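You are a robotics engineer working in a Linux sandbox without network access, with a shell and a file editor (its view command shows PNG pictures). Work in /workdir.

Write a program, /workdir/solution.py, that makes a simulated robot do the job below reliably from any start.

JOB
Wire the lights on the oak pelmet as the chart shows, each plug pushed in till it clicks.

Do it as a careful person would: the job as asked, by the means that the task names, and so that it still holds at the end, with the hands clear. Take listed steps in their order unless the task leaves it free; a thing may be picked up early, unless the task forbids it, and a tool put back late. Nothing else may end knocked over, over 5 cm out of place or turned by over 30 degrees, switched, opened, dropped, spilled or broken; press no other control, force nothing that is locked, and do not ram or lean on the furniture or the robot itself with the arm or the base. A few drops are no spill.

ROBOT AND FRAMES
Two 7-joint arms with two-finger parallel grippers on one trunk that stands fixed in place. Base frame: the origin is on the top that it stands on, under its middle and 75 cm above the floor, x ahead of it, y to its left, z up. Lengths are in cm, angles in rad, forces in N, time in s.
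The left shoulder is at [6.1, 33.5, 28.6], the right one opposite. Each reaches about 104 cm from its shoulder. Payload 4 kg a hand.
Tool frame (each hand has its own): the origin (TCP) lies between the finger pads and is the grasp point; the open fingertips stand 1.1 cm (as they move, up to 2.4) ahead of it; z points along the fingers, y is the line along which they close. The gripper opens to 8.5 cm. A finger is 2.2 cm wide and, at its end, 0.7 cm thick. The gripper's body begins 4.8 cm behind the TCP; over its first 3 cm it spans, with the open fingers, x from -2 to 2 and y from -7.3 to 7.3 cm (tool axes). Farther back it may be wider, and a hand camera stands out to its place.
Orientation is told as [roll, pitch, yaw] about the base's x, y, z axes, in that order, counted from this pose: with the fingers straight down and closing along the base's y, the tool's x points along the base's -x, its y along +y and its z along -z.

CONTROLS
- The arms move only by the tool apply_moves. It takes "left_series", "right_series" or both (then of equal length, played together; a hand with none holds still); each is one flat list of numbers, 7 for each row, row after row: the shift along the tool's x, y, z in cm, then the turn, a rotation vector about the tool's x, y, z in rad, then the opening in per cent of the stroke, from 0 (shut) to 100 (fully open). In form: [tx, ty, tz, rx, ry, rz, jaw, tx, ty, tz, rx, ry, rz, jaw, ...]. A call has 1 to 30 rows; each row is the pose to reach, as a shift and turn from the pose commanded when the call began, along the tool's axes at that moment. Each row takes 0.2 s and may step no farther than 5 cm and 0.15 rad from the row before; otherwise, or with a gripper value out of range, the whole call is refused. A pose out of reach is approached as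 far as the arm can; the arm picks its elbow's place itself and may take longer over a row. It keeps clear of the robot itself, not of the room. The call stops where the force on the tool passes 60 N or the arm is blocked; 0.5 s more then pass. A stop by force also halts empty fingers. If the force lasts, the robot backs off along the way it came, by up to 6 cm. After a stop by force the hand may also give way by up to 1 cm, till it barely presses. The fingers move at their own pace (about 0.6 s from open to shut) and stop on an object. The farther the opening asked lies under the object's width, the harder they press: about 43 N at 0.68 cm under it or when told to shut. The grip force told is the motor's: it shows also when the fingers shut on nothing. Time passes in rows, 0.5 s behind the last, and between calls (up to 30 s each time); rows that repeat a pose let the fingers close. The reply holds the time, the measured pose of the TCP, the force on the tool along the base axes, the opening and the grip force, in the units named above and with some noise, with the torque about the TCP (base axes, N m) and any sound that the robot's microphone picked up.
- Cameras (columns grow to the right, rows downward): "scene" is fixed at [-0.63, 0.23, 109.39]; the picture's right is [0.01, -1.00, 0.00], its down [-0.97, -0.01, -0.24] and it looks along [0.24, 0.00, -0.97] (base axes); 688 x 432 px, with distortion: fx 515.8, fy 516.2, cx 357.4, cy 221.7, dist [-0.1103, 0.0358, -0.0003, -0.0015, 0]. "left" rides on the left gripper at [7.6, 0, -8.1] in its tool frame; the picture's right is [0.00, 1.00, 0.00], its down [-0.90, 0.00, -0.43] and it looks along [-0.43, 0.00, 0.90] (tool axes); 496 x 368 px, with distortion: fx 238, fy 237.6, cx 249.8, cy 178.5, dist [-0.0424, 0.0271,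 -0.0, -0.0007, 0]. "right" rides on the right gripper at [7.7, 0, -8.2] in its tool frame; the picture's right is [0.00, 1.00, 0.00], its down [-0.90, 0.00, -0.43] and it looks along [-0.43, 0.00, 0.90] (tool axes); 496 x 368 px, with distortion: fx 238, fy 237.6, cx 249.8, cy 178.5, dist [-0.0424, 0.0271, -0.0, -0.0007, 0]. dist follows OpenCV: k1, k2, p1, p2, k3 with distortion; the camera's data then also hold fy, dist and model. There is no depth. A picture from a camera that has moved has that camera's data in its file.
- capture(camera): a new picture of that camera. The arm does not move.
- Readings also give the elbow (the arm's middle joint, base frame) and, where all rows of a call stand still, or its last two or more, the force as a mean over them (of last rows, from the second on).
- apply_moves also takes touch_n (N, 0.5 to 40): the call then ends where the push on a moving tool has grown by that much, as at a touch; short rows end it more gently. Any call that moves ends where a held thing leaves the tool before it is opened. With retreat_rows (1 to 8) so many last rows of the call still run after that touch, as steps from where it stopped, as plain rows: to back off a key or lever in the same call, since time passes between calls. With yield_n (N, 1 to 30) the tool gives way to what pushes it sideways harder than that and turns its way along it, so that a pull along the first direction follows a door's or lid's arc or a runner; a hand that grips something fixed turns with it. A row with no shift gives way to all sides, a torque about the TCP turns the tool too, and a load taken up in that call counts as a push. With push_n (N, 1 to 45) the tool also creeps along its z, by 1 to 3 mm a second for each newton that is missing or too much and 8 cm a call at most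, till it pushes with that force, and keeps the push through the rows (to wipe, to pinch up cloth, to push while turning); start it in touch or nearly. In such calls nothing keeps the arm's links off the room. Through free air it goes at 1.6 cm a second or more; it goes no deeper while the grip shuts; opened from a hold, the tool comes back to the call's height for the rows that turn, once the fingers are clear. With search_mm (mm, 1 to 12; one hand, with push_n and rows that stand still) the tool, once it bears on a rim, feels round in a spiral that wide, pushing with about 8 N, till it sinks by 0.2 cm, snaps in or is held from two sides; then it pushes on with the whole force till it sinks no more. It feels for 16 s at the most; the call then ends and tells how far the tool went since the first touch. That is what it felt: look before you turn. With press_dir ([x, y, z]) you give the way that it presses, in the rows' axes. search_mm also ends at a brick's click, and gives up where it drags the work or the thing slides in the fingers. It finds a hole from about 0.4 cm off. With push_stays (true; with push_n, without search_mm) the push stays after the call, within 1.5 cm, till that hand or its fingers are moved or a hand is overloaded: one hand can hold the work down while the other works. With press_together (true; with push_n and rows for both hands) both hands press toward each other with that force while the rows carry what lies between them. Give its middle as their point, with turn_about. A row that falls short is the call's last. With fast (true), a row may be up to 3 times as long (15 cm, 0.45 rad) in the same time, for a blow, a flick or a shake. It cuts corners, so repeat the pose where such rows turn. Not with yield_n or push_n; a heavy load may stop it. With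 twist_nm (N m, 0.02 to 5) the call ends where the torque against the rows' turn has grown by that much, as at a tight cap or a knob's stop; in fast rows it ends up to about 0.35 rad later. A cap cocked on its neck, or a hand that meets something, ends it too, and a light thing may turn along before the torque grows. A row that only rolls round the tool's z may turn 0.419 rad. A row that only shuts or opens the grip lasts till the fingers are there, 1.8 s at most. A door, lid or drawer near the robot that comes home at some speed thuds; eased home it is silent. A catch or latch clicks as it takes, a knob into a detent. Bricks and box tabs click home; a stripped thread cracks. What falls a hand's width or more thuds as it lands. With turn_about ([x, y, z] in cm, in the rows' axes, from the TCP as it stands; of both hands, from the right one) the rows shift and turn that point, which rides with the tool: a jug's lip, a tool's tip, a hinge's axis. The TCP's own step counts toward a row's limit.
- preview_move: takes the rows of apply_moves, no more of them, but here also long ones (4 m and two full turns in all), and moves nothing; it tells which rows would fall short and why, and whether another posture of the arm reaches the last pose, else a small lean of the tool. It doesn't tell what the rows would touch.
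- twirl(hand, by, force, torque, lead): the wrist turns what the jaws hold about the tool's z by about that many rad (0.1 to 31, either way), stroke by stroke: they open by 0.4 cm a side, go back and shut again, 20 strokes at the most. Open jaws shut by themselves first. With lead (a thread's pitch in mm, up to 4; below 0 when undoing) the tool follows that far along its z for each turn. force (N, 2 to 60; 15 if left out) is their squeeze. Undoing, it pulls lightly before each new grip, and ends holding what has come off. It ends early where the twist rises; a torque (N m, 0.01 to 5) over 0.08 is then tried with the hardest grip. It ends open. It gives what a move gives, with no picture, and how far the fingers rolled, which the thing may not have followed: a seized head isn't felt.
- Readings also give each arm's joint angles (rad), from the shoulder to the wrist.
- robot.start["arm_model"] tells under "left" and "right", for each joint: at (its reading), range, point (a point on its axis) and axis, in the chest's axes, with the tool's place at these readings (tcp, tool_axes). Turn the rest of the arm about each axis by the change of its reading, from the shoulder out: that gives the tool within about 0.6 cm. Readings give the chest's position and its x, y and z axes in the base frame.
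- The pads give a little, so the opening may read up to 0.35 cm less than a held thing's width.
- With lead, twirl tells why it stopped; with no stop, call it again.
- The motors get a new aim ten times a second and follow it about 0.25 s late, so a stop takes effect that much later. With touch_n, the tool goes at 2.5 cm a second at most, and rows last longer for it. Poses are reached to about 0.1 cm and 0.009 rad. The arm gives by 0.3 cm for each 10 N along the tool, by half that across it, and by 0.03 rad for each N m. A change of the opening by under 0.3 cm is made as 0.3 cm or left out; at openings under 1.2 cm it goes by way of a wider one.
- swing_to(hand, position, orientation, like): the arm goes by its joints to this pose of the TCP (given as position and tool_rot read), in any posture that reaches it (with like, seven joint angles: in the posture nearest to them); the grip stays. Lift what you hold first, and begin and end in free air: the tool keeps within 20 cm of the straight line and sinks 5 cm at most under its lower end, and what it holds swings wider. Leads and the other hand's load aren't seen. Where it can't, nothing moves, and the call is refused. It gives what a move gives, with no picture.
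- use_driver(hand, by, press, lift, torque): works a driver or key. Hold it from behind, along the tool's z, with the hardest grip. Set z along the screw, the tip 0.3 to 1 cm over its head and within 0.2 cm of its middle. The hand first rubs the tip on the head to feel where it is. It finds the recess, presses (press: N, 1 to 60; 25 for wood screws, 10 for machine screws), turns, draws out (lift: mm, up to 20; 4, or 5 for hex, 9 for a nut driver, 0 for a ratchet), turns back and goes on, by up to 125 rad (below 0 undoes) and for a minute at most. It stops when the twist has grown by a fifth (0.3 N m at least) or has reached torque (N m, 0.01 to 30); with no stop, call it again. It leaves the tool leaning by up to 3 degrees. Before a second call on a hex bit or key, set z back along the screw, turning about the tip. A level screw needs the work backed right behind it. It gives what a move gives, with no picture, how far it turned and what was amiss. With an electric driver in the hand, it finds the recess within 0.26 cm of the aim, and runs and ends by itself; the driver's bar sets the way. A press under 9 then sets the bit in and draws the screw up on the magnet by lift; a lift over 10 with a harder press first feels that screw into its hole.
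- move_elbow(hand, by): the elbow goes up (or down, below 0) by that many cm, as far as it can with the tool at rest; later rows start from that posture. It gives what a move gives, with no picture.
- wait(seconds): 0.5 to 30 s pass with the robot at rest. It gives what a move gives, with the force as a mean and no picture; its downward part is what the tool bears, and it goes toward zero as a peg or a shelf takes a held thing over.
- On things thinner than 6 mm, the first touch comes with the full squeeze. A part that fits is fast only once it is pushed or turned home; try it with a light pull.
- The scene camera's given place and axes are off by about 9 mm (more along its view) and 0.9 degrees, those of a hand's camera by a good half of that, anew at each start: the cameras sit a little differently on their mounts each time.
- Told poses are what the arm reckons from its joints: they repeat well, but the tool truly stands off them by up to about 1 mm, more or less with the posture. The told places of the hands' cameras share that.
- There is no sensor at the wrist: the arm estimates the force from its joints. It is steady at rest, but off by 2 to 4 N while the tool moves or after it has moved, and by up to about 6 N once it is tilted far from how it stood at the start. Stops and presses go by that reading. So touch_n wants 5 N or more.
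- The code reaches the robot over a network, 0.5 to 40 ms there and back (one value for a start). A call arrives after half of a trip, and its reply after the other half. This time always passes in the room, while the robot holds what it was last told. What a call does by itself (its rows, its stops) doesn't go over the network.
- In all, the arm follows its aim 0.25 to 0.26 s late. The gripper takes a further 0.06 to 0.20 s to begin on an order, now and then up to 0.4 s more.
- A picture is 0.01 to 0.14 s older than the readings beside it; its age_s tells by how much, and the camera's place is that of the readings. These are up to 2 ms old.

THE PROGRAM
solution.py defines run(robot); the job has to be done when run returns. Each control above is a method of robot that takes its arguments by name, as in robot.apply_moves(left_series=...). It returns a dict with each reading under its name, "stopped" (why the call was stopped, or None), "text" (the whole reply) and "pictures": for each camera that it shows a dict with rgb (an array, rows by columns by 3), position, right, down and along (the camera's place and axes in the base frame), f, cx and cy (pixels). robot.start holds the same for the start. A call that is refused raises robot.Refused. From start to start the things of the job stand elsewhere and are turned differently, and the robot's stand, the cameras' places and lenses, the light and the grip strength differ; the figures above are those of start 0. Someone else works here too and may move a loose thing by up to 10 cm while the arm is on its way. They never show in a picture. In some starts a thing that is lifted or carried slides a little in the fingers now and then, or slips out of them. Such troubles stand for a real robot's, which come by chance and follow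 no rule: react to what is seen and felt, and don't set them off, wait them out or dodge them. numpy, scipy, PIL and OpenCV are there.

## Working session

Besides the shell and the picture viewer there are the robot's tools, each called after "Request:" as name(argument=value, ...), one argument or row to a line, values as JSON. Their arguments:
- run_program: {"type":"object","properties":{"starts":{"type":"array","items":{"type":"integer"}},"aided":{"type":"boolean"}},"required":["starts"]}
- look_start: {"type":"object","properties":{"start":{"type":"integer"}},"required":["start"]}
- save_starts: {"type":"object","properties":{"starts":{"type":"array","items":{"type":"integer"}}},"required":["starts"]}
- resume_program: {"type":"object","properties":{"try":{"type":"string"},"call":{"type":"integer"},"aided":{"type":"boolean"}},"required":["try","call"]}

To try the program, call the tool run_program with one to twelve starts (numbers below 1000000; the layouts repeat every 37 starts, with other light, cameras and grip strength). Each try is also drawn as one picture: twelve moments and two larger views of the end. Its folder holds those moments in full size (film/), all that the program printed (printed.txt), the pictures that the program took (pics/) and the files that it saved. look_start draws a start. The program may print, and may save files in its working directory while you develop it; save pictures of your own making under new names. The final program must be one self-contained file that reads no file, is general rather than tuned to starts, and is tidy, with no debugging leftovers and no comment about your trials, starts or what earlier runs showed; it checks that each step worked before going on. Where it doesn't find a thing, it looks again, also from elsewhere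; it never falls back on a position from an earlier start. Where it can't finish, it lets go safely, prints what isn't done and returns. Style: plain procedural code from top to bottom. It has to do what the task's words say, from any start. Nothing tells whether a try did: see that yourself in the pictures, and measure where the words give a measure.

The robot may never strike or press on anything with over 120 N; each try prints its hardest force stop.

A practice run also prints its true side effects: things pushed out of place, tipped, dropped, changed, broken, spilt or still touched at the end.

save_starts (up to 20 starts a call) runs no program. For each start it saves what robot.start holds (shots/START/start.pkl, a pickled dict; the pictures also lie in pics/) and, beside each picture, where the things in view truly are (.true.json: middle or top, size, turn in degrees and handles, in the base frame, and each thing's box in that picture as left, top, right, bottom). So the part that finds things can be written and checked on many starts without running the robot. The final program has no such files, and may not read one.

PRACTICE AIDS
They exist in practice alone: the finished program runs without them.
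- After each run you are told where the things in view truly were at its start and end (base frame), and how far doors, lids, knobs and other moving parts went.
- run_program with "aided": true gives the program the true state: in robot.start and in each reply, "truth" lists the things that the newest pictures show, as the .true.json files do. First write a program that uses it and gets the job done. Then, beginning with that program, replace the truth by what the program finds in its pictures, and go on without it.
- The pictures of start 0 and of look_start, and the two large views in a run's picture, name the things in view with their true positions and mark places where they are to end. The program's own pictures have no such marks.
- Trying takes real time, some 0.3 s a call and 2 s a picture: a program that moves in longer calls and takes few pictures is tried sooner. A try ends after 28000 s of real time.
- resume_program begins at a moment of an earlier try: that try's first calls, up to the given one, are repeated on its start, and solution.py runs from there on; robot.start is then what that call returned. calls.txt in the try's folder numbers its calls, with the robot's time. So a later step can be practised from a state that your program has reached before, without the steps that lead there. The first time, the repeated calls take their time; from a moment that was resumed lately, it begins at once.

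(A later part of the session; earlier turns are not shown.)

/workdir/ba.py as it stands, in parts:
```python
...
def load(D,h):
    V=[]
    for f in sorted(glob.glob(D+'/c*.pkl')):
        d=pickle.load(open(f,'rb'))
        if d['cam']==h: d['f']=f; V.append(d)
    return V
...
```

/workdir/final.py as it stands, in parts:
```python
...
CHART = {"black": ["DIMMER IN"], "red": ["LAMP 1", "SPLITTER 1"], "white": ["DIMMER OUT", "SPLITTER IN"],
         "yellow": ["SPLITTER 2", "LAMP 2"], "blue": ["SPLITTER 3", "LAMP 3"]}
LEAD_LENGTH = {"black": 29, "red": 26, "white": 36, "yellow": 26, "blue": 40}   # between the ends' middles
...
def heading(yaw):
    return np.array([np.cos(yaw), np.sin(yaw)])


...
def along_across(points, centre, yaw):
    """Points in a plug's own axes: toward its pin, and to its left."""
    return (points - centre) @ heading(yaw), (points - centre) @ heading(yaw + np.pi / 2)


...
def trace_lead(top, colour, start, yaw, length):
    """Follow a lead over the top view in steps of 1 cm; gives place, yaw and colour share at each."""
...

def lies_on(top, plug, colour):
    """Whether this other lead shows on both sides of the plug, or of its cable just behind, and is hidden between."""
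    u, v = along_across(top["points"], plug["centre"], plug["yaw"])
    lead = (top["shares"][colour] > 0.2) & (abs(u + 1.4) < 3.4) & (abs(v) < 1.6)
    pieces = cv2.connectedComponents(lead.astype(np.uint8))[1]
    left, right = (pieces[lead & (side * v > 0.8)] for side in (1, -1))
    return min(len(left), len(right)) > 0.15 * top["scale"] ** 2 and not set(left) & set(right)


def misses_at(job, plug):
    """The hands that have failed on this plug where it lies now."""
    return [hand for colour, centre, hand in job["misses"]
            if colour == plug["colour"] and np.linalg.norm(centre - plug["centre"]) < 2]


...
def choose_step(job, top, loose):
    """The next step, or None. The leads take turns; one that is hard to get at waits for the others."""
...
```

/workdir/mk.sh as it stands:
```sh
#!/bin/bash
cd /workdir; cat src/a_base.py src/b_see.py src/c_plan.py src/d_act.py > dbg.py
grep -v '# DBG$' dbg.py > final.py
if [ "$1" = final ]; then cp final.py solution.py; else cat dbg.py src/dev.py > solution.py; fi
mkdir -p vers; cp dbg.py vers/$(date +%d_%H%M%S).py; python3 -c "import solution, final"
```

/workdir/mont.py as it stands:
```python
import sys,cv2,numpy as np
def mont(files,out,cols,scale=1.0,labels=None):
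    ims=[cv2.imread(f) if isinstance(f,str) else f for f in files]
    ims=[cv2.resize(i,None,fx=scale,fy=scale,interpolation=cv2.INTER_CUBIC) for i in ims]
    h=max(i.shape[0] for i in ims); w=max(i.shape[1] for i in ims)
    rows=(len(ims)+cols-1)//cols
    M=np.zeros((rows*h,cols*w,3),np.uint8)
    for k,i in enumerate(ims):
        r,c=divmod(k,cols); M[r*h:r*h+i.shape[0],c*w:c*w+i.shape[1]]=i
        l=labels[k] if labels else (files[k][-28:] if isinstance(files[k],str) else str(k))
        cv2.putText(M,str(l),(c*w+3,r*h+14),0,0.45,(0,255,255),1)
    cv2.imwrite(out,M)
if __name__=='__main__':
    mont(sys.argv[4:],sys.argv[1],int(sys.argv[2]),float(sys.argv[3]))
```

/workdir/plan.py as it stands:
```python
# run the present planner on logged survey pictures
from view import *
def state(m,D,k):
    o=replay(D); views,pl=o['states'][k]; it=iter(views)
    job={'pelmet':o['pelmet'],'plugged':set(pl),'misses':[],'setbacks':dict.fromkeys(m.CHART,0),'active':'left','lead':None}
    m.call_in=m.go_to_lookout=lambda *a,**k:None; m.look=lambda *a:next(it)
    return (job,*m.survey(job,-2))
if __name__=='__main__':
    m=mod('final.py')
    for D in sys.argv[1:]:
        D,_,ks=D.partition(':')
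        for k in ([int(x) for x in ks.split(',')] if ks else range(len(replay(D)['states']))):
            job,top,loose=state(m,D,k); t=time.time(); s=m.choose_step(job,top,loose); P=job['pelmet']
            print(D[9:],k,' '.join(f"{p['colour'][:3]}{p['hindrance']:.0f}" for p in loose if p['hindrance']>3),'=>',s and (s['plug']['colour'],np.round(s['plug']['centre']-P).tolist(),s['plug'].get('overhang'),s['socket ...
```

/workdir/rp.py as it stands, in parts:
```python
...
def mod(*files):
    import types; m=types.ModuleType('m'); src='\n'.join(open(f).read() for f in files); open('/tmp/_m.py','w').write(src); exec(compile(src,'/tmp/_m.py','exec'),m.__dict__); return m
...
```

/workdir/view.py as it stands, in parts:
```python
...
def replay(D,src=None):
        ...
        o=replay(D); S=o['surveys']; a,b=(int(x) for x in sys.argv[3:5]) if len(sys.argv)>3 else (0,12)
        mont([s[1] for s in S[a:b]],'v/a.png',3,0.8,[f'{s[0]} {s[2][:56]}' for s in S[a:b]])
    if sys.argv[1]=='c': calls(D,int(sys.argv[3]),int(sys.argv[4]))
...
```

Request:
run_program(
  starts=[115,127,128,129,133,135,138,139,155,159,171,180],
)

```text
start 115: the program ran to its end; ended at 531 s after 368 calls; force stops 0; side effects: none; picture: runs/022_start115/film.png
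truly, at the start (base frame, cm): black lead middle [30.1, 38.4, 0.7]; black plug middle [35.0, 32.4, 0.7], turned -92.0 degrees; red lead middle [17.5, 23.9, 0.3]; red plug middle [24.6, 29.0, 0.7], turned -82.0 degrees; red plug middle [25.8, 21.0, 0.7], turned -82.0 degrees; white lead middle [15.4, 2.5, 0.4]; white plug middle [24.8, 9.3, 0.7], turned -94.0 degrees; white plug middle [23.7, -5.6, 0.7], turned -94.0 degrees; blue lead middle [19.8, -4.4, 0.3]; blue plug middle [31.8, -0.6, 0.7], turned -114.0 degrees; blue plug middle [24.8, -16.0, 0.7], turned -114.0 degrees; yellow lead middle [27.5, -22.0, 0.3]; yellow plug middle [35.1, -17.6, 0.7], turned -88.0 degrees; yellow plug middle [35.4, -25.6, 0.7], turned -88.0 degrees; note clip middle [42.6, -35.0, 3.4], turned -90.0 degrees; wiring chart middle [62.4, 34.5, 12.1], turned -90.0 degrees
truly, at the end (base frame, cm): black lead middle [31.3, 38.6, 1.5]; black plug middle [38.1, 34.3, 3.1], turned -90.0 degrees; red lead middle [30.6, 12.6, 1.8]; red plug middle [38.1, 17.5, 3.1], turned -90.0 degrees; red plug middle [38.1, 7.7, 3.1], turned -90.0 degrees; white lead middle [30.2, 20.9, 1.5]; white plug middle [38.1, 30.7, 3.1], turned -90.0 degrees; white plug middle [38.1, 11.1, 3.1], turned -90.0 degrees; blue lead middle [31.7, -13.3, 1.8]; blue plug middle [38.0, 0.9, 3.1], turned -89.0 degrees; blue plug middle [38.1, -27.5, 3.1], turned -90.0 degrees; yellow lead middle [30.5, -0.6, 2.1]; yellow plug middle [38.1, 4.3, 3.1], turned -90.0 degrees; yellow plug middle [38.1, -5.5, 3.1], turned -90.0 degrees; coin cup middle [32.1, -50.9, 2.7], turned -89.0 degrees; coin cup middle [23.5, -50.9, 2.7], turned -90.0 degrees
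DIN l; white aside l; S1 r; L1 r; DOUT l^; SIN r; S3 l; S2 r; L2 l; L3 r; Done: all nine plugs are seen to be home.

start 127: the program ran to its end; ended at 678 s after 404 calls; force stops 0; side effects: none; picture: runs/022_start127/film.png
truly, at the start (base frame, cm): black lead middle [28.1, 31.5, 0.7]; black plug middle [29.2, 27.0, 0.7], turned -84.0 degrees; red lead middle [20.7, 18.4, 0.3]; red plug middle [29.3, 20.0, 0.7], turned -107.0 degrees; red plug middle [27.0, 12.3, 0.7], turned -107.0 degrees; white lead middle [22.3, -10.8, 0.3]; white plug middle [32.6, -5.7, 0.7], turned -104.0 degrees; white plug middle [29.1, -20.2, 0.7], turned -104.0 degrees; blue lead middle [18.0, -24.1, 0.3]; blue plug middle [21.0, -11.8, 0.7], turned -56.0 degrees; blue plug middle [30.5, -25.9, 0.7], turned -56.0 degrees; yellow lead middle [22.8, -38.0, 0.3]; yellow plug middle [29.4, -32.2, 0.7], turned -76.0 degrees; yellow plug middle [31.3, -40.0, 0.7], turned -76.0 degrees; wiring chart middle [62.7, 24.5, 12.1], turned -87.0 degrees; note clip middle [42.6, -45.0, 3.4], turned -90.0 degrees
truly, at the end (base frame, cm): black lead middle [31.4, 28.8, 1.6]; black plug middle [38.1, 24.3, 3.1], turned -90.0 degrees; red lead middle [30.5, 2.6, 1.9]; red plug middle [38.1, 7.5, 3.1], turned -90.0 degrees; red plug middle [38.0, -2.3, 3.1], turned -90.0 degrees; white lead middle [30.2, 10.9, 1.4]; white plug middle [38.1, 20.7, 3.0], turned -90.0 degrees; white plug middle [38.1, 1.1, 3.1], turned -90.0 degrees; blue lead middle [31.7, -23.3, 1.8]; blue plug middle [38.1, -9.1, 3.1], turned -90.0 degrees; blue plug middle [38.1, -37.5, 3.1], turned -91.0 degrees; yellow lead middle [30.8, -10.6, 1.4]; yellow plug middle [38.1, -5.7, 3.1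], turned -90.0 degrees; yellow plug middle [38.1, -15.5, 3.1], turned -90.0 degrees; coin cup middle [32.1, -60.9, 2.7], turned -89.0 degrees; coin cup middle [32.1, -53.7, 2.7], turned -92.0 degrees
DIN l; white aside l; S1 l; L1 l; blue aside l; DOUT r^; SIN r; S2 r^; L2 l; L3 r^; S3 l; Done: all nine plugs are seen to be home.

start 128: the program ran to its end; ended at 551 s after 369 calls; force stops 0; side effects: none; picture: runs/022_start128/film.png
truly, at the start (base frame, cm): black lead middle [28.9, 40.5, 0.7]; black plug middle [32.0, 35.8, 0.7], turned -86.0 degrees; red lead middle [19.9, 28.0, 0.3]; red plug middle [28.5, 29.3, 0.7], turned -108.0 degrees; red plug middle [26.0, 21.7, 0.7], turned -108.0 degrees; white lead middle [22.0, -1.8, 0.3]; white plug middle [27.2, 8.6, 0.7], turned -65.0 degrees; white plug middle [33.3, -5.1, 0.7], turned -69.0 degrees; blue lead middle [24.7, -10.6, 0.4]; blue plug middle [32.9, -0.9, 0.7], turned -81.0 degrees; blue plug middle [35.0, -17.8, 0.7], turned -83.0 degrees; yellow lead middle [20.6, -24.6, 0.3]; yellow plug middle [28.7, -21.3, 0.7], turned -95.0 degrees; yellow plug middle [28.0, -29.3, 0.7], turned -95.0 degrees; wiring chart middle [64.5, 35.0, 12.1], turned -91.0 degrees; note clip middle [42.6, -35.0, 3.4], turned -90.0 degrees
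truly, at the end (base frame, cm): black lead middle [31.3, 38.7, 1.6]; black plug middle [38.1, 34.3, 3.1], turned -90.0 degrees; red lead middle [30.6, 12.6, 1.8]; red plug middle [38.1, 17.5, 3.1], turned -90.0 degrees; red plug middle [38.1, 7.7, 3.1], turned -90.0 degrees; white lead middle [30.2, 20.7, 1.4]; white plug middle [38.1, 30.7, 3.1], turned -90.0 degrees; blue lead middle [31.7, -13.3, 1.8]; blue plug middle [38.1, 0.9, 3.1], turned -90.0 degrees; yellow lead middle [30.5, -0.6, 2.2]; yellow plug middle [38.1, 4.3, 3.1], turned -90.0 degrees; yellow plug middle [38.1, -5.5, 3.1], turned -90.0 degrees; coin cup middle [32.1, -50.9, 2.7], turned -89.0 degrees; coin cup middle [23.5, -50.9, 2.7], turned -90.0 degrees; brass edge pull middle [40.9, -50.7, 2.3], turned -90.0 degrees; cash drawer case middle [33.9, -71.5, 3.0], turned -90.0 degrees
DIN l; white aside l; S1 r; L1 l; DOUT l^; SIN r; S3 l; S2 r; L2 r; L3 r; Done: all nine plugs are seen to be home.

start 129: the program ran to its end; ended at 563 s after 375 calls; force stops 0; side effects: none; picture: runs/022_start129/film.png
truly, at the start (base frame, cm): black lead middle [23.7, 33.9, 0.7]; black plug middle [26.0, 28.1, 0.7], turned -84.0 degrees; red lead middle [15.9, 21.2, 0.3]; red plug middle [24.1, 24.2, 0.7], turned -97.0 degrees; red plug middle [23.1, 16.2, 0.7], turned -97.0 degrees; white lead middle [18.2, -5.3, 0.4]; white plug middle [24.4, 4.4, 0.7], turned -72.0 degrees; white plug middle [28.9, -9.9, 0.7], turned -73.0 degrees; blue lead middle [19.6, -14.5, 0.3]; blue plug middle [28.5, -5.4, 0.7], turned -87.0 degrees; blue plug middle [29.4, -22.5, 0.7], turned -86.0 degrees; yellow lead middle [18.9, -29.7, 0.3]; yellow plug middle [27.3, -27.4, 0.7],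 turned -102.0 degrees; yellow plug middle [25.6, -35.2, 0.7], turned -102.0 degrees; upstand sample middle [68.0, -30.0, 12.5], turned -180.0 degrees; note clip middle [37.6, -40.0, 3.4], turned -90.0 degrees
truly, at the end (base frame, cm): black lead middle [26.3, 33.7, 1.6]; black plug middle [33.1, 29.3, 3.1], turned -90.0 degrees; red lead middle [25.6, 7.6, 1.8]; red plug middle [33.1, 12.5, 3.1], turned -90.0 degrees; red plug middle [33.1, 2.7, 3.1], turned -90.0 degrees; white lead middle [25.2, 15.9, 1.5]; white plug middle [33.1, 25.7, 3.1], turned -90.0 degrees; white plug middle [33.1, 6.1, 3.1], turned -89.0 degrees; blue lead middle [26.8, -18.3, 1.8]; blue plug middle [33.1, -4.1, 3.1], turned -89.0 degrees; blue plug middle [33.1, -32.5, 3.1], turned -90.0 degrees; yellow lead middle [25.8, -5.6, 1.6]; yellow plug middle [33.1, -0.7, 3.1], turned -90.0 degrees; yellow plug middle [33.1, -10.5, 3.2], turned -90.0 degrees; brass edge pull middle [35.9, -55.7, 2.3], turned -90.0 degrees; coin cup middle [27.1, -55.9, 2.7], turned -89.0 degrees
DIN l; white aside l; S1 r; L1 r; DOUT r^; SIN r; S3 l; S2 r^; L2 l; L3 r; Done: all nine plugs are seen to be home.

start 133: the program ran to its end; ended at 634 s after 392 calls; force stops 0; side effects: none; picture: runs/022_start133/film.png
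truly, at the start (base frame, cm): black lead middle [28.2, 46.3, 0.7]; black plug middle [29.5, 41.0, 0.7], turned -93.0 degrees; red lead middle [16.5, 22.5, 0.3]; red plug middle [24.6, 25.8, 0.7], turned -95.0 degrees; red plug middle [24.0, 17.9, 0.7], turned -95.0 degrees; white lead middle [21.2, 1.7, 0.3]; white plug middle [28.4, 10.6, 0.7], turned -80.0 degrees; white plug middle [31.4, -4.0, 0.7], turned -80.0 degrees; blue lead middle [19.1, -3.0, 0.3]; blue plug middle [28.3, 5.6, 0.7], turned -89.0 degrees; blue plug middle [28.6, -11.5, 0.7], turned -90.0 degrees; yellow lead middle [26.2, -17.3, 0.3]; yellow plug middle [34.6, -14.9, 0.7], turned -102.0 degrees; yellow plug middle [33.0, -22.8, 0.7], turned -102.0 degrees; wiring chart middle [62.4, 39.5, 12.1], turned -90.0 degrees; note clip middle [42.6, -30.0, 3.4], turned -90.0 degrees
truly, at the end (base frame, cm): black lead middle [31.3, 43.8, 1.6]; black plug middle [38.0, 39.3, 3.1], turned -90.0 degrees; red lead middle [30.6, 17.6, 1.8]; red plug middle [38.1, 22.5, 3.1], turned -90.0 degrees; red plug middle [38.1, 12.7, 3.1], turned -90.0 degrees; white lead middle [30.2, 25.9, 1.4]; white plug middle [38.1, 35.7, 3.1], turned -90.0 degrees; white plug middle [38.1, 16.1, 3.1], turned -91.0 degrees; blue lead middle [31.9, -8.2, 1.4]; blue plug middle [38.1, 5.9, 3.1], turned -90.0 degrees; yellow lead middle [30.7, 4.3, 1.5]; yellow plug middle [38.0, 9.3, 3.1], turned -90.0 degrees; yellow plug middle [38.1, -0.5, 3.1], turned -90.0 degrees; cash drawer case middle [33.9, -66.5, 3.0], turned -90.0 degrees; coin cup middle [32.1, -45.9, 2.7], turned -89.0 degrees; coin cup middle [23.5, -45.9, 2.7], turned -90.0 degrees
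DIN l; white aside l; L1 l; red cable r; S1 r; DOUT l^; SIN r; S3 l; L2 r^; S2 l; L3 r; Done: all nine plugs are seen to be home.

start 135: the program ran to its end; ended at 572 s after 373 calls; force stops 0; side effects: none; picture: runs/022_start135/film.png
truly, at the start (base frame, cm): black lead middle [23.3, 36.0, 0.7]; black plug middle [25.0, 31.2, 0.7], turned -86.0 degrees; red lead middle [20.6, 18.7, 0.3]; red plug middle [27.2, 24.5, 0.7], turned -76.0 degrees; red plug middle [29.1, 16.7, 0.7], turned -76.0 degrees; white lead middle [15.9, -2.3, 0.3]; white plug middle [25.8, 3.7, 0.7], turned -99.0 degrees; white plug middle [23.4, -11.1, 0.7], turned -99.0 degrees; blue lead middle [13.2, -13.8, 0.3]; blue plug middle [23.5, -6.6, 0.7], turned -97.0 degrees; blue plug middle [21.3, -23.5, 0.7], turned -97.0 degrees; yellow lead middle [17.3, -32.2, 0.3]; yellow plug middle [24.6, -27.4, 0.7], turned -85.0 degrees; yellow plug middle [25.3, -35.4, 0.7], turned -85.0 degrees; upstand sample middle [68.0, -30.0, 12.5], turned -180.0 degrees; sealant gun middle [67.5, -9.0, 12.6], turned -180.0 degrees
truly, at the end (base frame, cm): black lead middle [26.3, 33.7, 1.6]; black plug middle [33.1, 29.3, 3.1], turned -90.0 degrees; red lead middle [25.6, 7.6, 1.8]; red plug middle [33.1, 12.5, 3.1], turned -90.0 degrees; red plug middle [33.1, 2.7, 3.1], turned -90.0 degrees; white lead middle [25.2, 15.7, 1.4]; white plug middle [33.1, 25.7, 3.0], turned -90.0 degrees; white plug middle [33.1, 6.1, 3.1], turned -90.0 degrees; blue lead middle [26.8, -18.3, 1.7]; blue plug middle [33.1, -4.1, 3.1], turned -90.0 degrees; blue plug middle [33.1, -32.5, 3.1], turned -90.0 degrees; yellow lead middle [25.7, -5.6, 1.6]; yellow plug middle [33.1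, -0.7, 3.1], turned -90.0 degrees; yellow plug middle [33.1, -10.5, 3.1], turned -90.0 degrees; coin cup middle [27.1, -55.9, 2.7], turned -89.0 degrees; brass edge pull middle [35.9, -55.7, 2.3], turned -90.0 degrees
DIN l; white aside l; S1 l; L1 r; DOUT r^; SIN r; S3 l; S2 r^; L2 l; L3 r; Done: all nine plugs are seen to be home.

start 138: the program ran to its end; ended at 565 s after 374 calls; force stops 0; side effects: none; picture: runs/022_start138/film.png
truly, at the start (base frame, cm): black lead middle [29.5, 38.8, 0.7]; black plug middle [33.4, 33.5, 0.7], turned -83.0 degrees; red lead middle [26.4, 25.3, 0.3]; red plug middle [33.8, 29.8, 0.7], turned -86.0 degrees; red plug middle [34.4, 21.8, 0.7], turned -86.0 degrees; white lead middle [22.6, -4.3, 0.3]; white plug middle [29.5, 5.0, 0.7], turned -78.0 degrees; white plug middle [32.9, -9.6, 0.7], turned -77.0 degrees; blue lead middle [13.8, -10.1, 0.4]; blue plug middle [26.0, -6.7, 0.7], turned -118.0 degrees; yellow lead middle [25.6, -19.9, 0.3]; yellow plug middle [34.0, -17.6, 0.7], turned -103.0 degrees; yellow plug middle [32.3, -25.4, 0.7], turned -103.0 degrees; wiring chart middle [63.5, 35.2, 12.1], turned -90.0 degrees; sealant gun middle [72.5, -4.0, 12.6], turned -180.0 degrees; note clip middle [42.6, -35.0, 3.4], turned -90.0 degrees
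truly, at the end (base frame, cm): black lead middle [31.3, 38.7, 1.5]; black plug middle [38.1, 34.3, 3.1], turned -90.0 degrees; red lead middle [30.6, 12.6, 1.8]; red plug middle [38.1, 17.5, 3.1], turned -90.0 degrees; red plug middle [38.1, 7.7, 3.1], turned -90.0 degrees; white lead middle [30.2, 20.9, 1.5]; white plug middle [38.1, 30.7, 3.1], turned -90.0 degrees; white plug middle [38.1, 11.1, 3.1], turned -90.0 degrees; blue lead middle [31.8, -13.2, 1.9]; blue plug middle [38.1, 0.9, 3.1], turned -89.0 degrees; yellow lead middle [30.5, -0.6, 2.2]; yellow plug middle [38.1, 4.3, 3.1], turned -90.0 degrees; yellow plug middle [38.1, -5.5, 3.1], turned -90.0 degrees; coin cup middle [32.1, -50.9, 2.7], turned -89.0 degrees; coin cup middle [23.5, -50.9, 2.7], turned -90.0 degrees; brass edge pull middle [40.9, -50.7, 2.3], turned -90.0 degrees
DIN l; S1 l; L1 l; DOUT l^; SIN r; S2 r; S3 l; L2 r; blue aside l; L3 l; Done: all nine plugs are seen to be home.

start 139: the program ran to its end; ended at 646 s after 439 calls; force stops 0; side effects: none; picture: runs/022_start139/film.png
truly, at the start (base frame, cm): black lead middle [30.0, 26.3, 0.7]; black plug middle [34.9, 23.1, 0.7], turned -85.0 degrees; red lead middle [24.8, 1.3, 0.3]; red plug middle [31.3, 7.1, 0.7], turned -76.0 degrees; red plug middle [33.3, -0.7, 0.7], turned -76.0 degrees; white lead middle [17.0, -6.9, 0.3]; white plug middle [23.6, 2.6, 0.7], turned -75.0 degrees; white plug middle [27.4, -11.9, 0.7], turned -75.0 degrees; blue lead middle [19.1, -31.5, 0.3]; blue plug middle [28.4, -22.9, 0.7], turned -89.0 degrees; blue plug middle [28.6, -39.9, 0.7], turned -90.0 degrees; yellow lead middle [21.4, -42.1, 0.3]; yellow plug middle [27.7, -36.1, 0.7], turned -74.0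 degrees; yellow plug middle [29.9, -43.8, 0.7], turned -74.0 degrees; note clip middle [42.6, -50.0, 3.4], turned -90.0 degrees; note clip middle [42.6, -55.0, 3.4], turned -90.0 degrees
truly, at the end (base frame, cm): black lead middle [31.4, 23.5, 1.5]; black plug middle [38.1, 19.3, 3.1], turned -90.0 degrees; red lead middle [30.6, -2.3, 1.9]; red plug middle [38.1, 2.5, 3.1], turned -90.0 degrees; red plug middle [38.1, -7.3, 3.1], turned -90.0 degrees; white lead middle [30.0, 5.9, 1.9]; white plug middle [38.1, 15.7, 3.1], turned -90.0 degrees; white plug middle [38.1, -3.9, 3.1], turned -90.0 degrees; blue lead middle [33.7, -27.4, 3.1]; blue plug middle [38.1, -14.1, 3.1], turned 91.0 degrees; blue plug middle [38.0, -42.4, 3.1], turned 87.0 degrees; yellow lead middle [33.2, -19.2, 3.0]; yellow plug middle [38.1, -10.7, 3.1], turned -89.0 degrees; yellow plug middle [38.1, -20.5, 3.1], turned -90.0 degrees; coin cup middle [32.1, -58.7, 2.7], turned -92.0 degrees; coin cup middle [23.5, -58.7, 2.7], turned -87.0 degrees
DIN l; white aside l; L1 l; S1 l; DOUT l; SIN l; L2 r^; S2 l; S3 r; blue aside l; swing; blue aside l; blue aside l; L3 r; Done: all nine plugs are seen to be home.

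start 155: the program ran to its end; ended at 628 s after 416 calls; force stops 0; side effects: none; picture: runs/022_start155/film.png
truly, at the start (base frame, cm): black lead middle [23.3, 34.0, 0.7]; black plug middle [24.5, 27.2, 0.7], turned -92.0 degrees; red lead middle [11.5, 21.3, 0.3]; red plug middle [20.0, 23.3, 0.7], turned -103.0 degrees; red plug middle [18.2, 15.6, 0.7], turned -103.0 degrees; white lead middle [14.7, -2.6, 0.4]; white plug middle [26.2, -0.6, 0.7], turned -121.0 degrees; white plug middle [18.6, -13.6, 0.7], turned -121.0 degrees; blue lead middle [13.4, -12.8, 0.3]; blue plug middle [25.3, -8.6, 0.7], turned -113.0 degrees; blue plug middle [18.6, -24.3, 0.7], turned -113.0 degrees; yellow lead middle [19.2, -26.4, 0.3]; yellow plug middle [25.2, -20.1, 0.7], turned -71.0 degrees; yellow plug middle [27.8, -27.7, 0.7], turned -71.0 degrees; sealant gun middle [67.5, -9.0, 12.6], turned -180.0 degrees; wiring chart middle [56.3, 29.5, 12.1], turned -93.0 degrees
truly, at the end (base frame, cm): black lead middle [26.3, 33.7, 1.6]; black plug middle [33.0, 29.3, 3.1], turned -90.0 degrees; red lead middle [25.6, 7.6, 1.8]; red plug middle [33.1, 12.5, 3.1], turned -90.0 degrees; red plug middle [33.1, 2.7, 3.1], turned -90.0 degrees; white lead middle [25.2, 16.0, 1.5]; white plug middle [33.1, 25.7, 3.1], turned -90.0 degrees; white plug middle [33.1, 6.1, 3.1], turned -90.0 degrees; blue lead middle [26.8, -18.3, 1.5]; blue plug middle [33.1, -4.1, 3.1], turned -89.0 degrees; blue plug middle [33.1, -32.5, 3.0], turned -90.0 degrees; yellow lead middle [25.5, -5.6, 2.1]; yellow plug middle [33.1, -0.7, 3.1], turned -90.0 degrees; yellow plug middle [33.1, -10.5, 3.1], turned -90.0 degrees; brass edge pull middle [35.9,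 -55.7, 2.3], turned -90.0 degrees; coin cup middle [27.1, -55.9, 2.7], turned -89.0 degrees
DIN l; white aside l; S1 r; L1 r; DOUT r^; SIN r; S3 l; blue aside l; S2 l; L2 l; blue aside l; L3 r; Done: all nine plugs are seen to be home.

start 159: the program ran to its end; ended at 606 s after 414 calls; force stops 0; side effects: none; picture: runs/022_start159/film.png
truly, at the start (base frame, cm): black lead middle [23.5, 35.6, 0.7]; black plug middle [25.4, 29.7, 0.7], turned -94.0 degrees; red lead middle [12.5, 12.2, 0.3]; red plug middle [20.4, 15.9, 0.7], turned -92.0 degrees; red plug middle [20.1, 7.9, 0.7], turned -92.0 degrees; white lead middle [15.6, 6.9, 0.3]; white plug middle [27.1, 11.5, 0.7], turned -123.0 degrees; white plug middle [19.0, -1.1, 0.7], turned -123.0 degrees; blue lead middle [17.2, -11.4, 0.3]; blue plug middle [29.8, -10.6, 0.7], turned -129.0 degrees; blue plug middle [19.2, -23.9, 0.7], turned -129.0 degrees; yellow lead middle [20.2, -24.8, 0.3]; yellow plug middle [27.7, -20.3, 0.7], turned -86.0 degrees; yellow plug middle [28.2, -28.3, 0.7], turned -86.0 degrees; wiring chart middle [56.6, 29.8, 12.1], turned -90.0 degrees; sealant gun middle [67.5, -9.0, 12.6], turned -180.0 degrees
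truly, at the end (base frame, cm): black lead middle [26.3, 33.7, 1.6]; black plug middle [33.1, 29.3, 3.1], turned -90.0 degrees; red lead middle [25.6, 7.5, 1.5]; red plug middle [33.0, 12.5, 3.1], turned -90.0 degrees; red plug middle [33.0, 2.7, 3.1], turned -90.0 degrees; white lead middle [26.1, 14.4, 2.1]; white plug middle [33.1, 25.7, 3.1], turned -90.0 degrees; white plug middle [33.0, 6.1, 3.1], turned -90.0 degrees; blue lead middle [26.8, -18.3, 1.8]; blue plug middle [33.1, -4.1, 3.1], turned -90.0 degrees; blue plug middle [33.1, -32.5, 3.1], turned -90.0 degrees; yellow lead middle [25.5, -5.6, 2.2]; yellow plug middle [33.1, -0.7, 3.1], turned -90.0 degrees; yellow plug middle [33.1, -10.5, 3.1], turned -90.0 degrees; brass edge pull middle [35.9, -55.7, 2.3], turned -90.0 degrees; coin cup middle [27.1, -55.9, 2.7], turned -89.0 degrees
DIN l; white aside l; S1 r^; red aside r; swing; L1 l; DOUT l; SIN r; S3 l; blue aside l; S2 l; L2 l; L3 r; Done: all nine plugs are seen to be home.

start 171: the program ran to its end; ended at 630 s after 396 calls; force stops 0; side effects: none; picture: runs/022_start171/film.png
truly, at the start (base frame, cm): black lead middle [28.9, 30.0, 0.7]; black plug middle [31.7, 24.3, 0.7], turned -91.0 degrees; red lead middle [18.6, 16.7, 0.3]; red plug middle [25.4, 22.1, 0.7], turned -79.0 degrees; red plug middle [27.0, 14.3, 0.7], turned -79.0 degrees; white lead middle [17.6, -13.6, 0.3]; white plug middle [24.4, -4.2, 0.7], turned -76.0 degrees; white plug middle [27.9, -18.7, 0.7], turned -77.0 degrees; blue lead middle [21.3, -13.5, 0.4]; blue plug middle [34.7, -14.0, 0.7], turned -130.0 degrees; blue plug middle [21.4, -25.8, 1.0], turned -134.0 degrees; yellow lead middle [24.8, -27.0, 0.3]; yellow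 plug middle [33.5, -26.1, 0.7], turned -111.0 degrees; yellow plug middle [30.6, -33.5, 0.7], turned -111.0 degrees; note clip middle [42.6, -45.0, 3.4], turned -90.0 degrees; wiring chart middle [62.4, 24.3, 12.1], turned -89.0 degrees
truly, at the end (base frame, cm): black lead middle [31.3, 28.7, 1.6]; black plug middle [38.1, 24.3, 3.1], turned -90.0 degrees; red lead middle [30.6, 2.6, 1.8]; red plug middle [38.1, 7.5, 3.1], turned -90.0 degrees; red plug middle [38.1, -2.3, 3.1], turned -90.0 degrees; white lead middle [30.1, 10.9, 1.6]; white plug middle [38.1, 20.7, 3.1], turned -90.0 degrees; white plug middle [38.1, 1.1, 3.1], turned -90.0 degrees; blue lead middle [32.0, -23.2, 1.5]; blue plug middle [38.1, -9.1, 3.1], turned -90.0 degrees; blue plug middle [38.1, -37.5, 3.2], turned -90.0 degrees; yellow lead middle [30.8, -10.7, 1.5]; yellow plug middle [38.1, -5.7, 3.1], turned -90.0 degrees; yellow plug middle [38.1, -15.5, 3.1], turned -90.0 degrees; coin cup middle [32.1, -60.9, 2.7], turned -89.0 degrees; coin cup middle [32.1, -53.7, 2.7], turned -92.0 degrees
red aside r; DIN l; S1 l; L1 l; DOUT l^; SIN r; S3 r; (r0.8 t0.6); unreached; blue aside l!; (r0.7 t0.6); unreached; blue aside l!; L2 r^; S2 l; L3 r; Done: all nine plugs are seen to be home.

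start 180: the program ran to its end; ended at 599 s after 408 calls; force stops 0; side effects: none; picture: runs/022_start180/film.png
truly, at the start (base frame, cm): black lead middle [28.8, 32.2, 0.7]; black plug middle [31.3, 28.0, 0.7], turned -90.0 degrees; red lead middle [23.4, 15.5, 0.3]; red plug middle [30.8, 20.1, 0.7], turned -85.0 degrees; red plug middle [31.5, 12.2, 0.7], turned -85.0 degrees; white lead middle [19.9, 2.1, 0.3]; white plug middle [31.1, 5.3, 0.7], turned -115.0 degrees; white plug middle [24.9, -8.4, 0.7], turned -114.0 degrees; blue lead middle [16.8, -27.5, 0.3]; blue plug middle [27.2, -20.4, 0.7], turned -98.0 degrees; blue plug middle [24.9, -37.2, 0.7], turned -98.0 degrees; yellow lead middle [27.4, -35.1, 0.3]; yellow plug middle [35.1, -30.2, 0.7], turned -89.0 degrees; yellow plug middle [35.3, -38.2, 0.7], turned -89.0 degrees; wiring chart middle [62.4, 24.5, 12.1], turned -90.0 degrees; note clip middle [42.6, -45.0, 3.4], turned -90.0 degrees
truly, at the end (base frame, cm): black lead middle [31.3, 28.7, 1.6]; black plug middle [38.1, 24.3, 3.1], turned -90.0 degrees; red lead middle [30.6, 2.6, 1.8]; red plug middle [38.1, 7.5, 3.1], turned -90.0 degrees; red plug middle [38.1, -2.3, 3.1], turned -90.0 degrees; white lead middle [30.2, 10.9, 1.5]; white plug middle [38.1, 20.7, 3.1], turned -90.0 degrees; white plug middle [38.0, 1.1, 3.1], turned -90.0 degrees; blue lead middle [31.7, -23.3, 1.8]; blue plug middle [38.1, -9.1, 3.1], turned -89.0 degrees; blue plug middle [38.0, -37.5, 3.1], turned -90.0 degrees; yellow lead middle [30.5, -11.2, 2.1]; yellow plug middle [38.1, -5.7, 3.1], turned -90.0 degrees; yellow plug middle [38.1, -15.5, 3.1], turned -90.0 degrees; coin cup middle [32.1, -60.9, 2.7], turned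 -89.0 degrees; coin cup middle [32.1, -53.7, 2.7], turned -92.0 degrees
red aside l; DIN l; white aside l; S1 l; L1 l; DOUT l^; SIN r; blue aside r; S2 r; S3 r; L2 r; L3 r; Done: all nine plugs are seen to be home.
```

```bash
cd /workdir && (echo 022_start139 022_start133 022_start171 022_start159 022_start138 022_start127| xargs -P2 -n1 python3 -c "
import sys
from view import *
replay(sys.argv[1])"); python3 - <<'E'
from view import *
S=replay('022_start139')['surveys'][5:]; print(len(S))
f=cv2.imread(sorted(glob.glob('runs/022_start139/film/*'))[-1]); print(sorted(os.listdir('runs/022_start139/film')))
mont([s[1] for s in S],'v/a.png',3,0.8,[f'{s[0]} {s[2][:56]}' for s in S])
E
```

```text
8
['00_0s.png', '01_39s.png', '02_72s.png', '03_94s.png', '04_120s.png', '05_157s.png', '06_209s.png', '07_266s.png', '08_329s.png', '09_416s.png', '10_542s.png', '11_646s.png']
```

View /workdir/v/a.png

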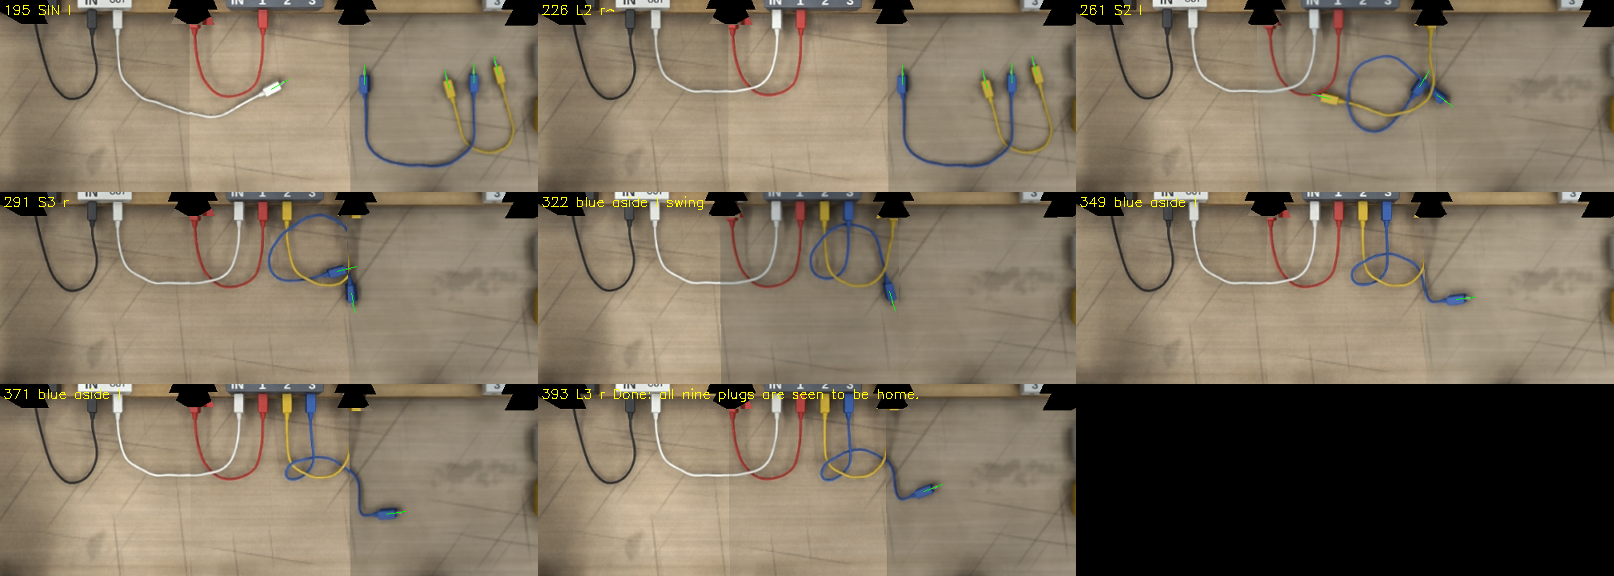

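```bash
cd /workdir && python3 - <<'E'
s=open('src/c_plan.py').read()
a=s.index('def lies_on'); b=s.index('def misses_at')
s=s[:a]+'''def lies_on(top, plug, colour):
    """Whether the plug's end of its lead lies across this other lead, which then shows in separate pieces."""
    centre, yaw, own = plug["centre"], plug["yaw"], plug["colour"]
    path = [(centre + ahead * heading(yaw), yaw + np.pi, 1.0) for ahead in (1, 0, -1, -2)]
    path += trace_lead(top, own, centre - 2 * heading(yaw), yaw + np.pi, int(0.4 * LEAD_LENGTH[own]) - 2)
    lead = top["shares"][colour] > 0.2
    pieces = cv2.connectedComponents(lead.astype(np.uint8))[1][lead]
    u, v = np.stack([along_across(top["points"][lead], place, way) for place, way, _ in path], axis=1)
    left, right = (pieces[np.any((abs(u) < 0.7) & (abs(v - side) < 0.4), axis=0)] for side in (1.2, -1.2))
    return min(len(left), len(right)) > 0.15 * top["scale"] ** 2 and not set(left) & set(right)


'''+s[b:]
open('src/c_plan.py','w').write(s)
E
./mk.sh; cat > hops2.py <<'E'
from plan import *
m=mod('final.py'); out=[]
C={'DIN':'black','DOUT':'white','SIN':'white','S1':'red','L1':'red','S2':'yellow','L2':'yellow','S3':'blue','L3':'blue'}
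for D in sys.argv[2:]:
    S=replay(D)['surveys']
    for k in range(len(S)-1):
        w=[x for x in S[k][2].split() if x in C]
        if not w: continue
        c=C[w[0]]
        if c=='black' or any(s in replay(D)['states'][k][1] for s in m.CHART[c]): continue
        job,top,loose=state(m,D,k); l1=state(m,D,k+1)[2]
        d=max([min([np.linalg.norm(a['centre']-b['centre']) for b in l1 if b['colour']==a['colour']],default=0) for a in loose if a['colour']!=c],default=0)
        for t in top['shares']: top['shares'][t]=top['shares'][t].astype(np.float16)
        top['points']=top['points'].astype(np.float32); top.pop('views',None)
        out.append((D,k,c,'^' in S[k][2],d,job,top,loose))
pickle.dump(out,open(sys.argv[1],'wb'))
E
(ls runs | grep ^022 | xargs -P2 -n1 python3 -c "
import sys
from view import *
replay(sys.argv[1])"); python3 hops2.py /tmp/h1.pkl $(ls runs | grep -E '^(014|015|019_start[1])') & python3 hops2.py /tmp/h2.pkl $(ls runs | grep -E '^(019_start[^1]|021|022)'); wait
cat > hops3.py <<'E'
from plan import *
m=mod('final.py'); n=0
for D,k,c,hop,d,job,top,loose in pickle.load(open('/tmp/h1.pkl','rb'))+pickle.load(open('/tmp/h2.pkl','rb')):
    for t in top['shares']: top['shares'][t]=top['shares'][t].astype(np.float32)
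    on=[p['colour'][:3] for p in loose if p['colour']!=c and m.lies_on(top,p,c)]; n+=1
    if on or d>2.5: print(f"{D[1:3]}.{D[9:]}:{k} {c[:3]}{'^'*hop} d{d:.0f} {on}",end=' | ')
print(n)
E
python3 hops3.py
```

```text
14.11:2 red^ d2 ['whi'] | 14.11:7 yel^ d5 ['blu'] | 14.16:4 whi^ d8 ['blu'] | 14.17:4 whi^ d2 ['blu'] | 14.22:4 whi^ d1 ['blu'] | 14.23:4 whi^ d3 ['blu'] | 14.23:7 yel^ d1 ['blu'] | 14.24:4 whi^ d2 ['blu'] | 14.27:3 whi^ d3 ['blu'] | 14.28:1 red^ d8 ['whi'] | 14.28:5 yel^ d1 ['blu'] | 15.76:7 yel^ d6 ['blu'] | 15.79:1 whi d0 ['red'] | 15.80:5 yel^ d21 ['blu'] | 15.81:7 yel^ d4 ['blu'] | 15.84:6 yel^ d2 ['blu'] | 19.103:5 yel^ d2 ['blu'] | 19.104:7 yel^ d7 ['blu'] | 19.106:7 yel^ d21 ['blu'] | 19.76:7 yel^ d6 ['blu'] | 19.89:6 yel^ d7 ['blu'] | 19.93:2 red^ d1 ['whi'] | 19.95:6 yel^ d15 ['blu'] | 21.118:7 yel^ d4 ['blu'] | 21.122:2 red^ d2 ['whi'] | 21.134:4 whi^ d3 ['blu'] | 21.134:7 yel^ d1 ['blu'] | 21.143:7 yel^ d21 ['blu'] | 22.128:4 whi^ d2 ['blu'] | 22.133:5 whi^ d1 ['blu'] | 22.135:4 whi^ d2 ['blu'] | 22.138:3 whi^ d2 ['blu'] | 22.138:6 blu d3 ['yel'] | 22.139:6 yel^ d18 ['blu'] | 22.159:2 red^ d1 ['whi'] | 22.171:4 whi^ d3 ['blu'] | 22.171:9 yel^ d1 ['blu'] | 22.180:8 yel d4 [] | 22.180:9 blu d3 [] | 233
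```

```bash
cd /workdir && cat > hops4.py <<'E'
from plan import *
m=mod('final.py'); ims=[];L=[]
want=sys.argv[1:]
for D,k,c,hop,d,job,top,loose in pickle.load(open('/tmp/h1.pkl','rb'))+pickle.load(open('/tmp/h2.pkl','rb')):
    if f"{D[9:]}:{k}" not in want: continue
    job,top,loose=state(m,D,k); s=m.choose_step(job,top,loose); P=job['pelmet']
    im=replay(D)['surveys'][k][1][::-1,::-1].copy(); o=P+[-28,-41]; px=lambda p:tuple(int(t) for t in ((p-o)*8)[::-1])
    if s:
        c_,yaw=s['route'][-1][:2]
        cv2.line(im,px(s['plug']['centre']),px(c_),(255,0,255),1); cv2.line(im,px(c_+2*m.heading(yaw)),px(c_-8*m.heading(yaw)),(255,255,0),2)
    ims.append(im[::-1,::-1][:,150:].copy()); L.append(f"{D[9:]}:{k} {c} d{d:.0f} {s and s['socket']}")
mont(ims,'v/a.png',4,0.8,L)
E
python3 hops4.py 11:2 16:4 17:4 22:4 23:4 23:7 24:4 27:3 28:1 28:5 84:6 103:5 104:7 93:2 138:6 139:6
```

```text
(no output)
```

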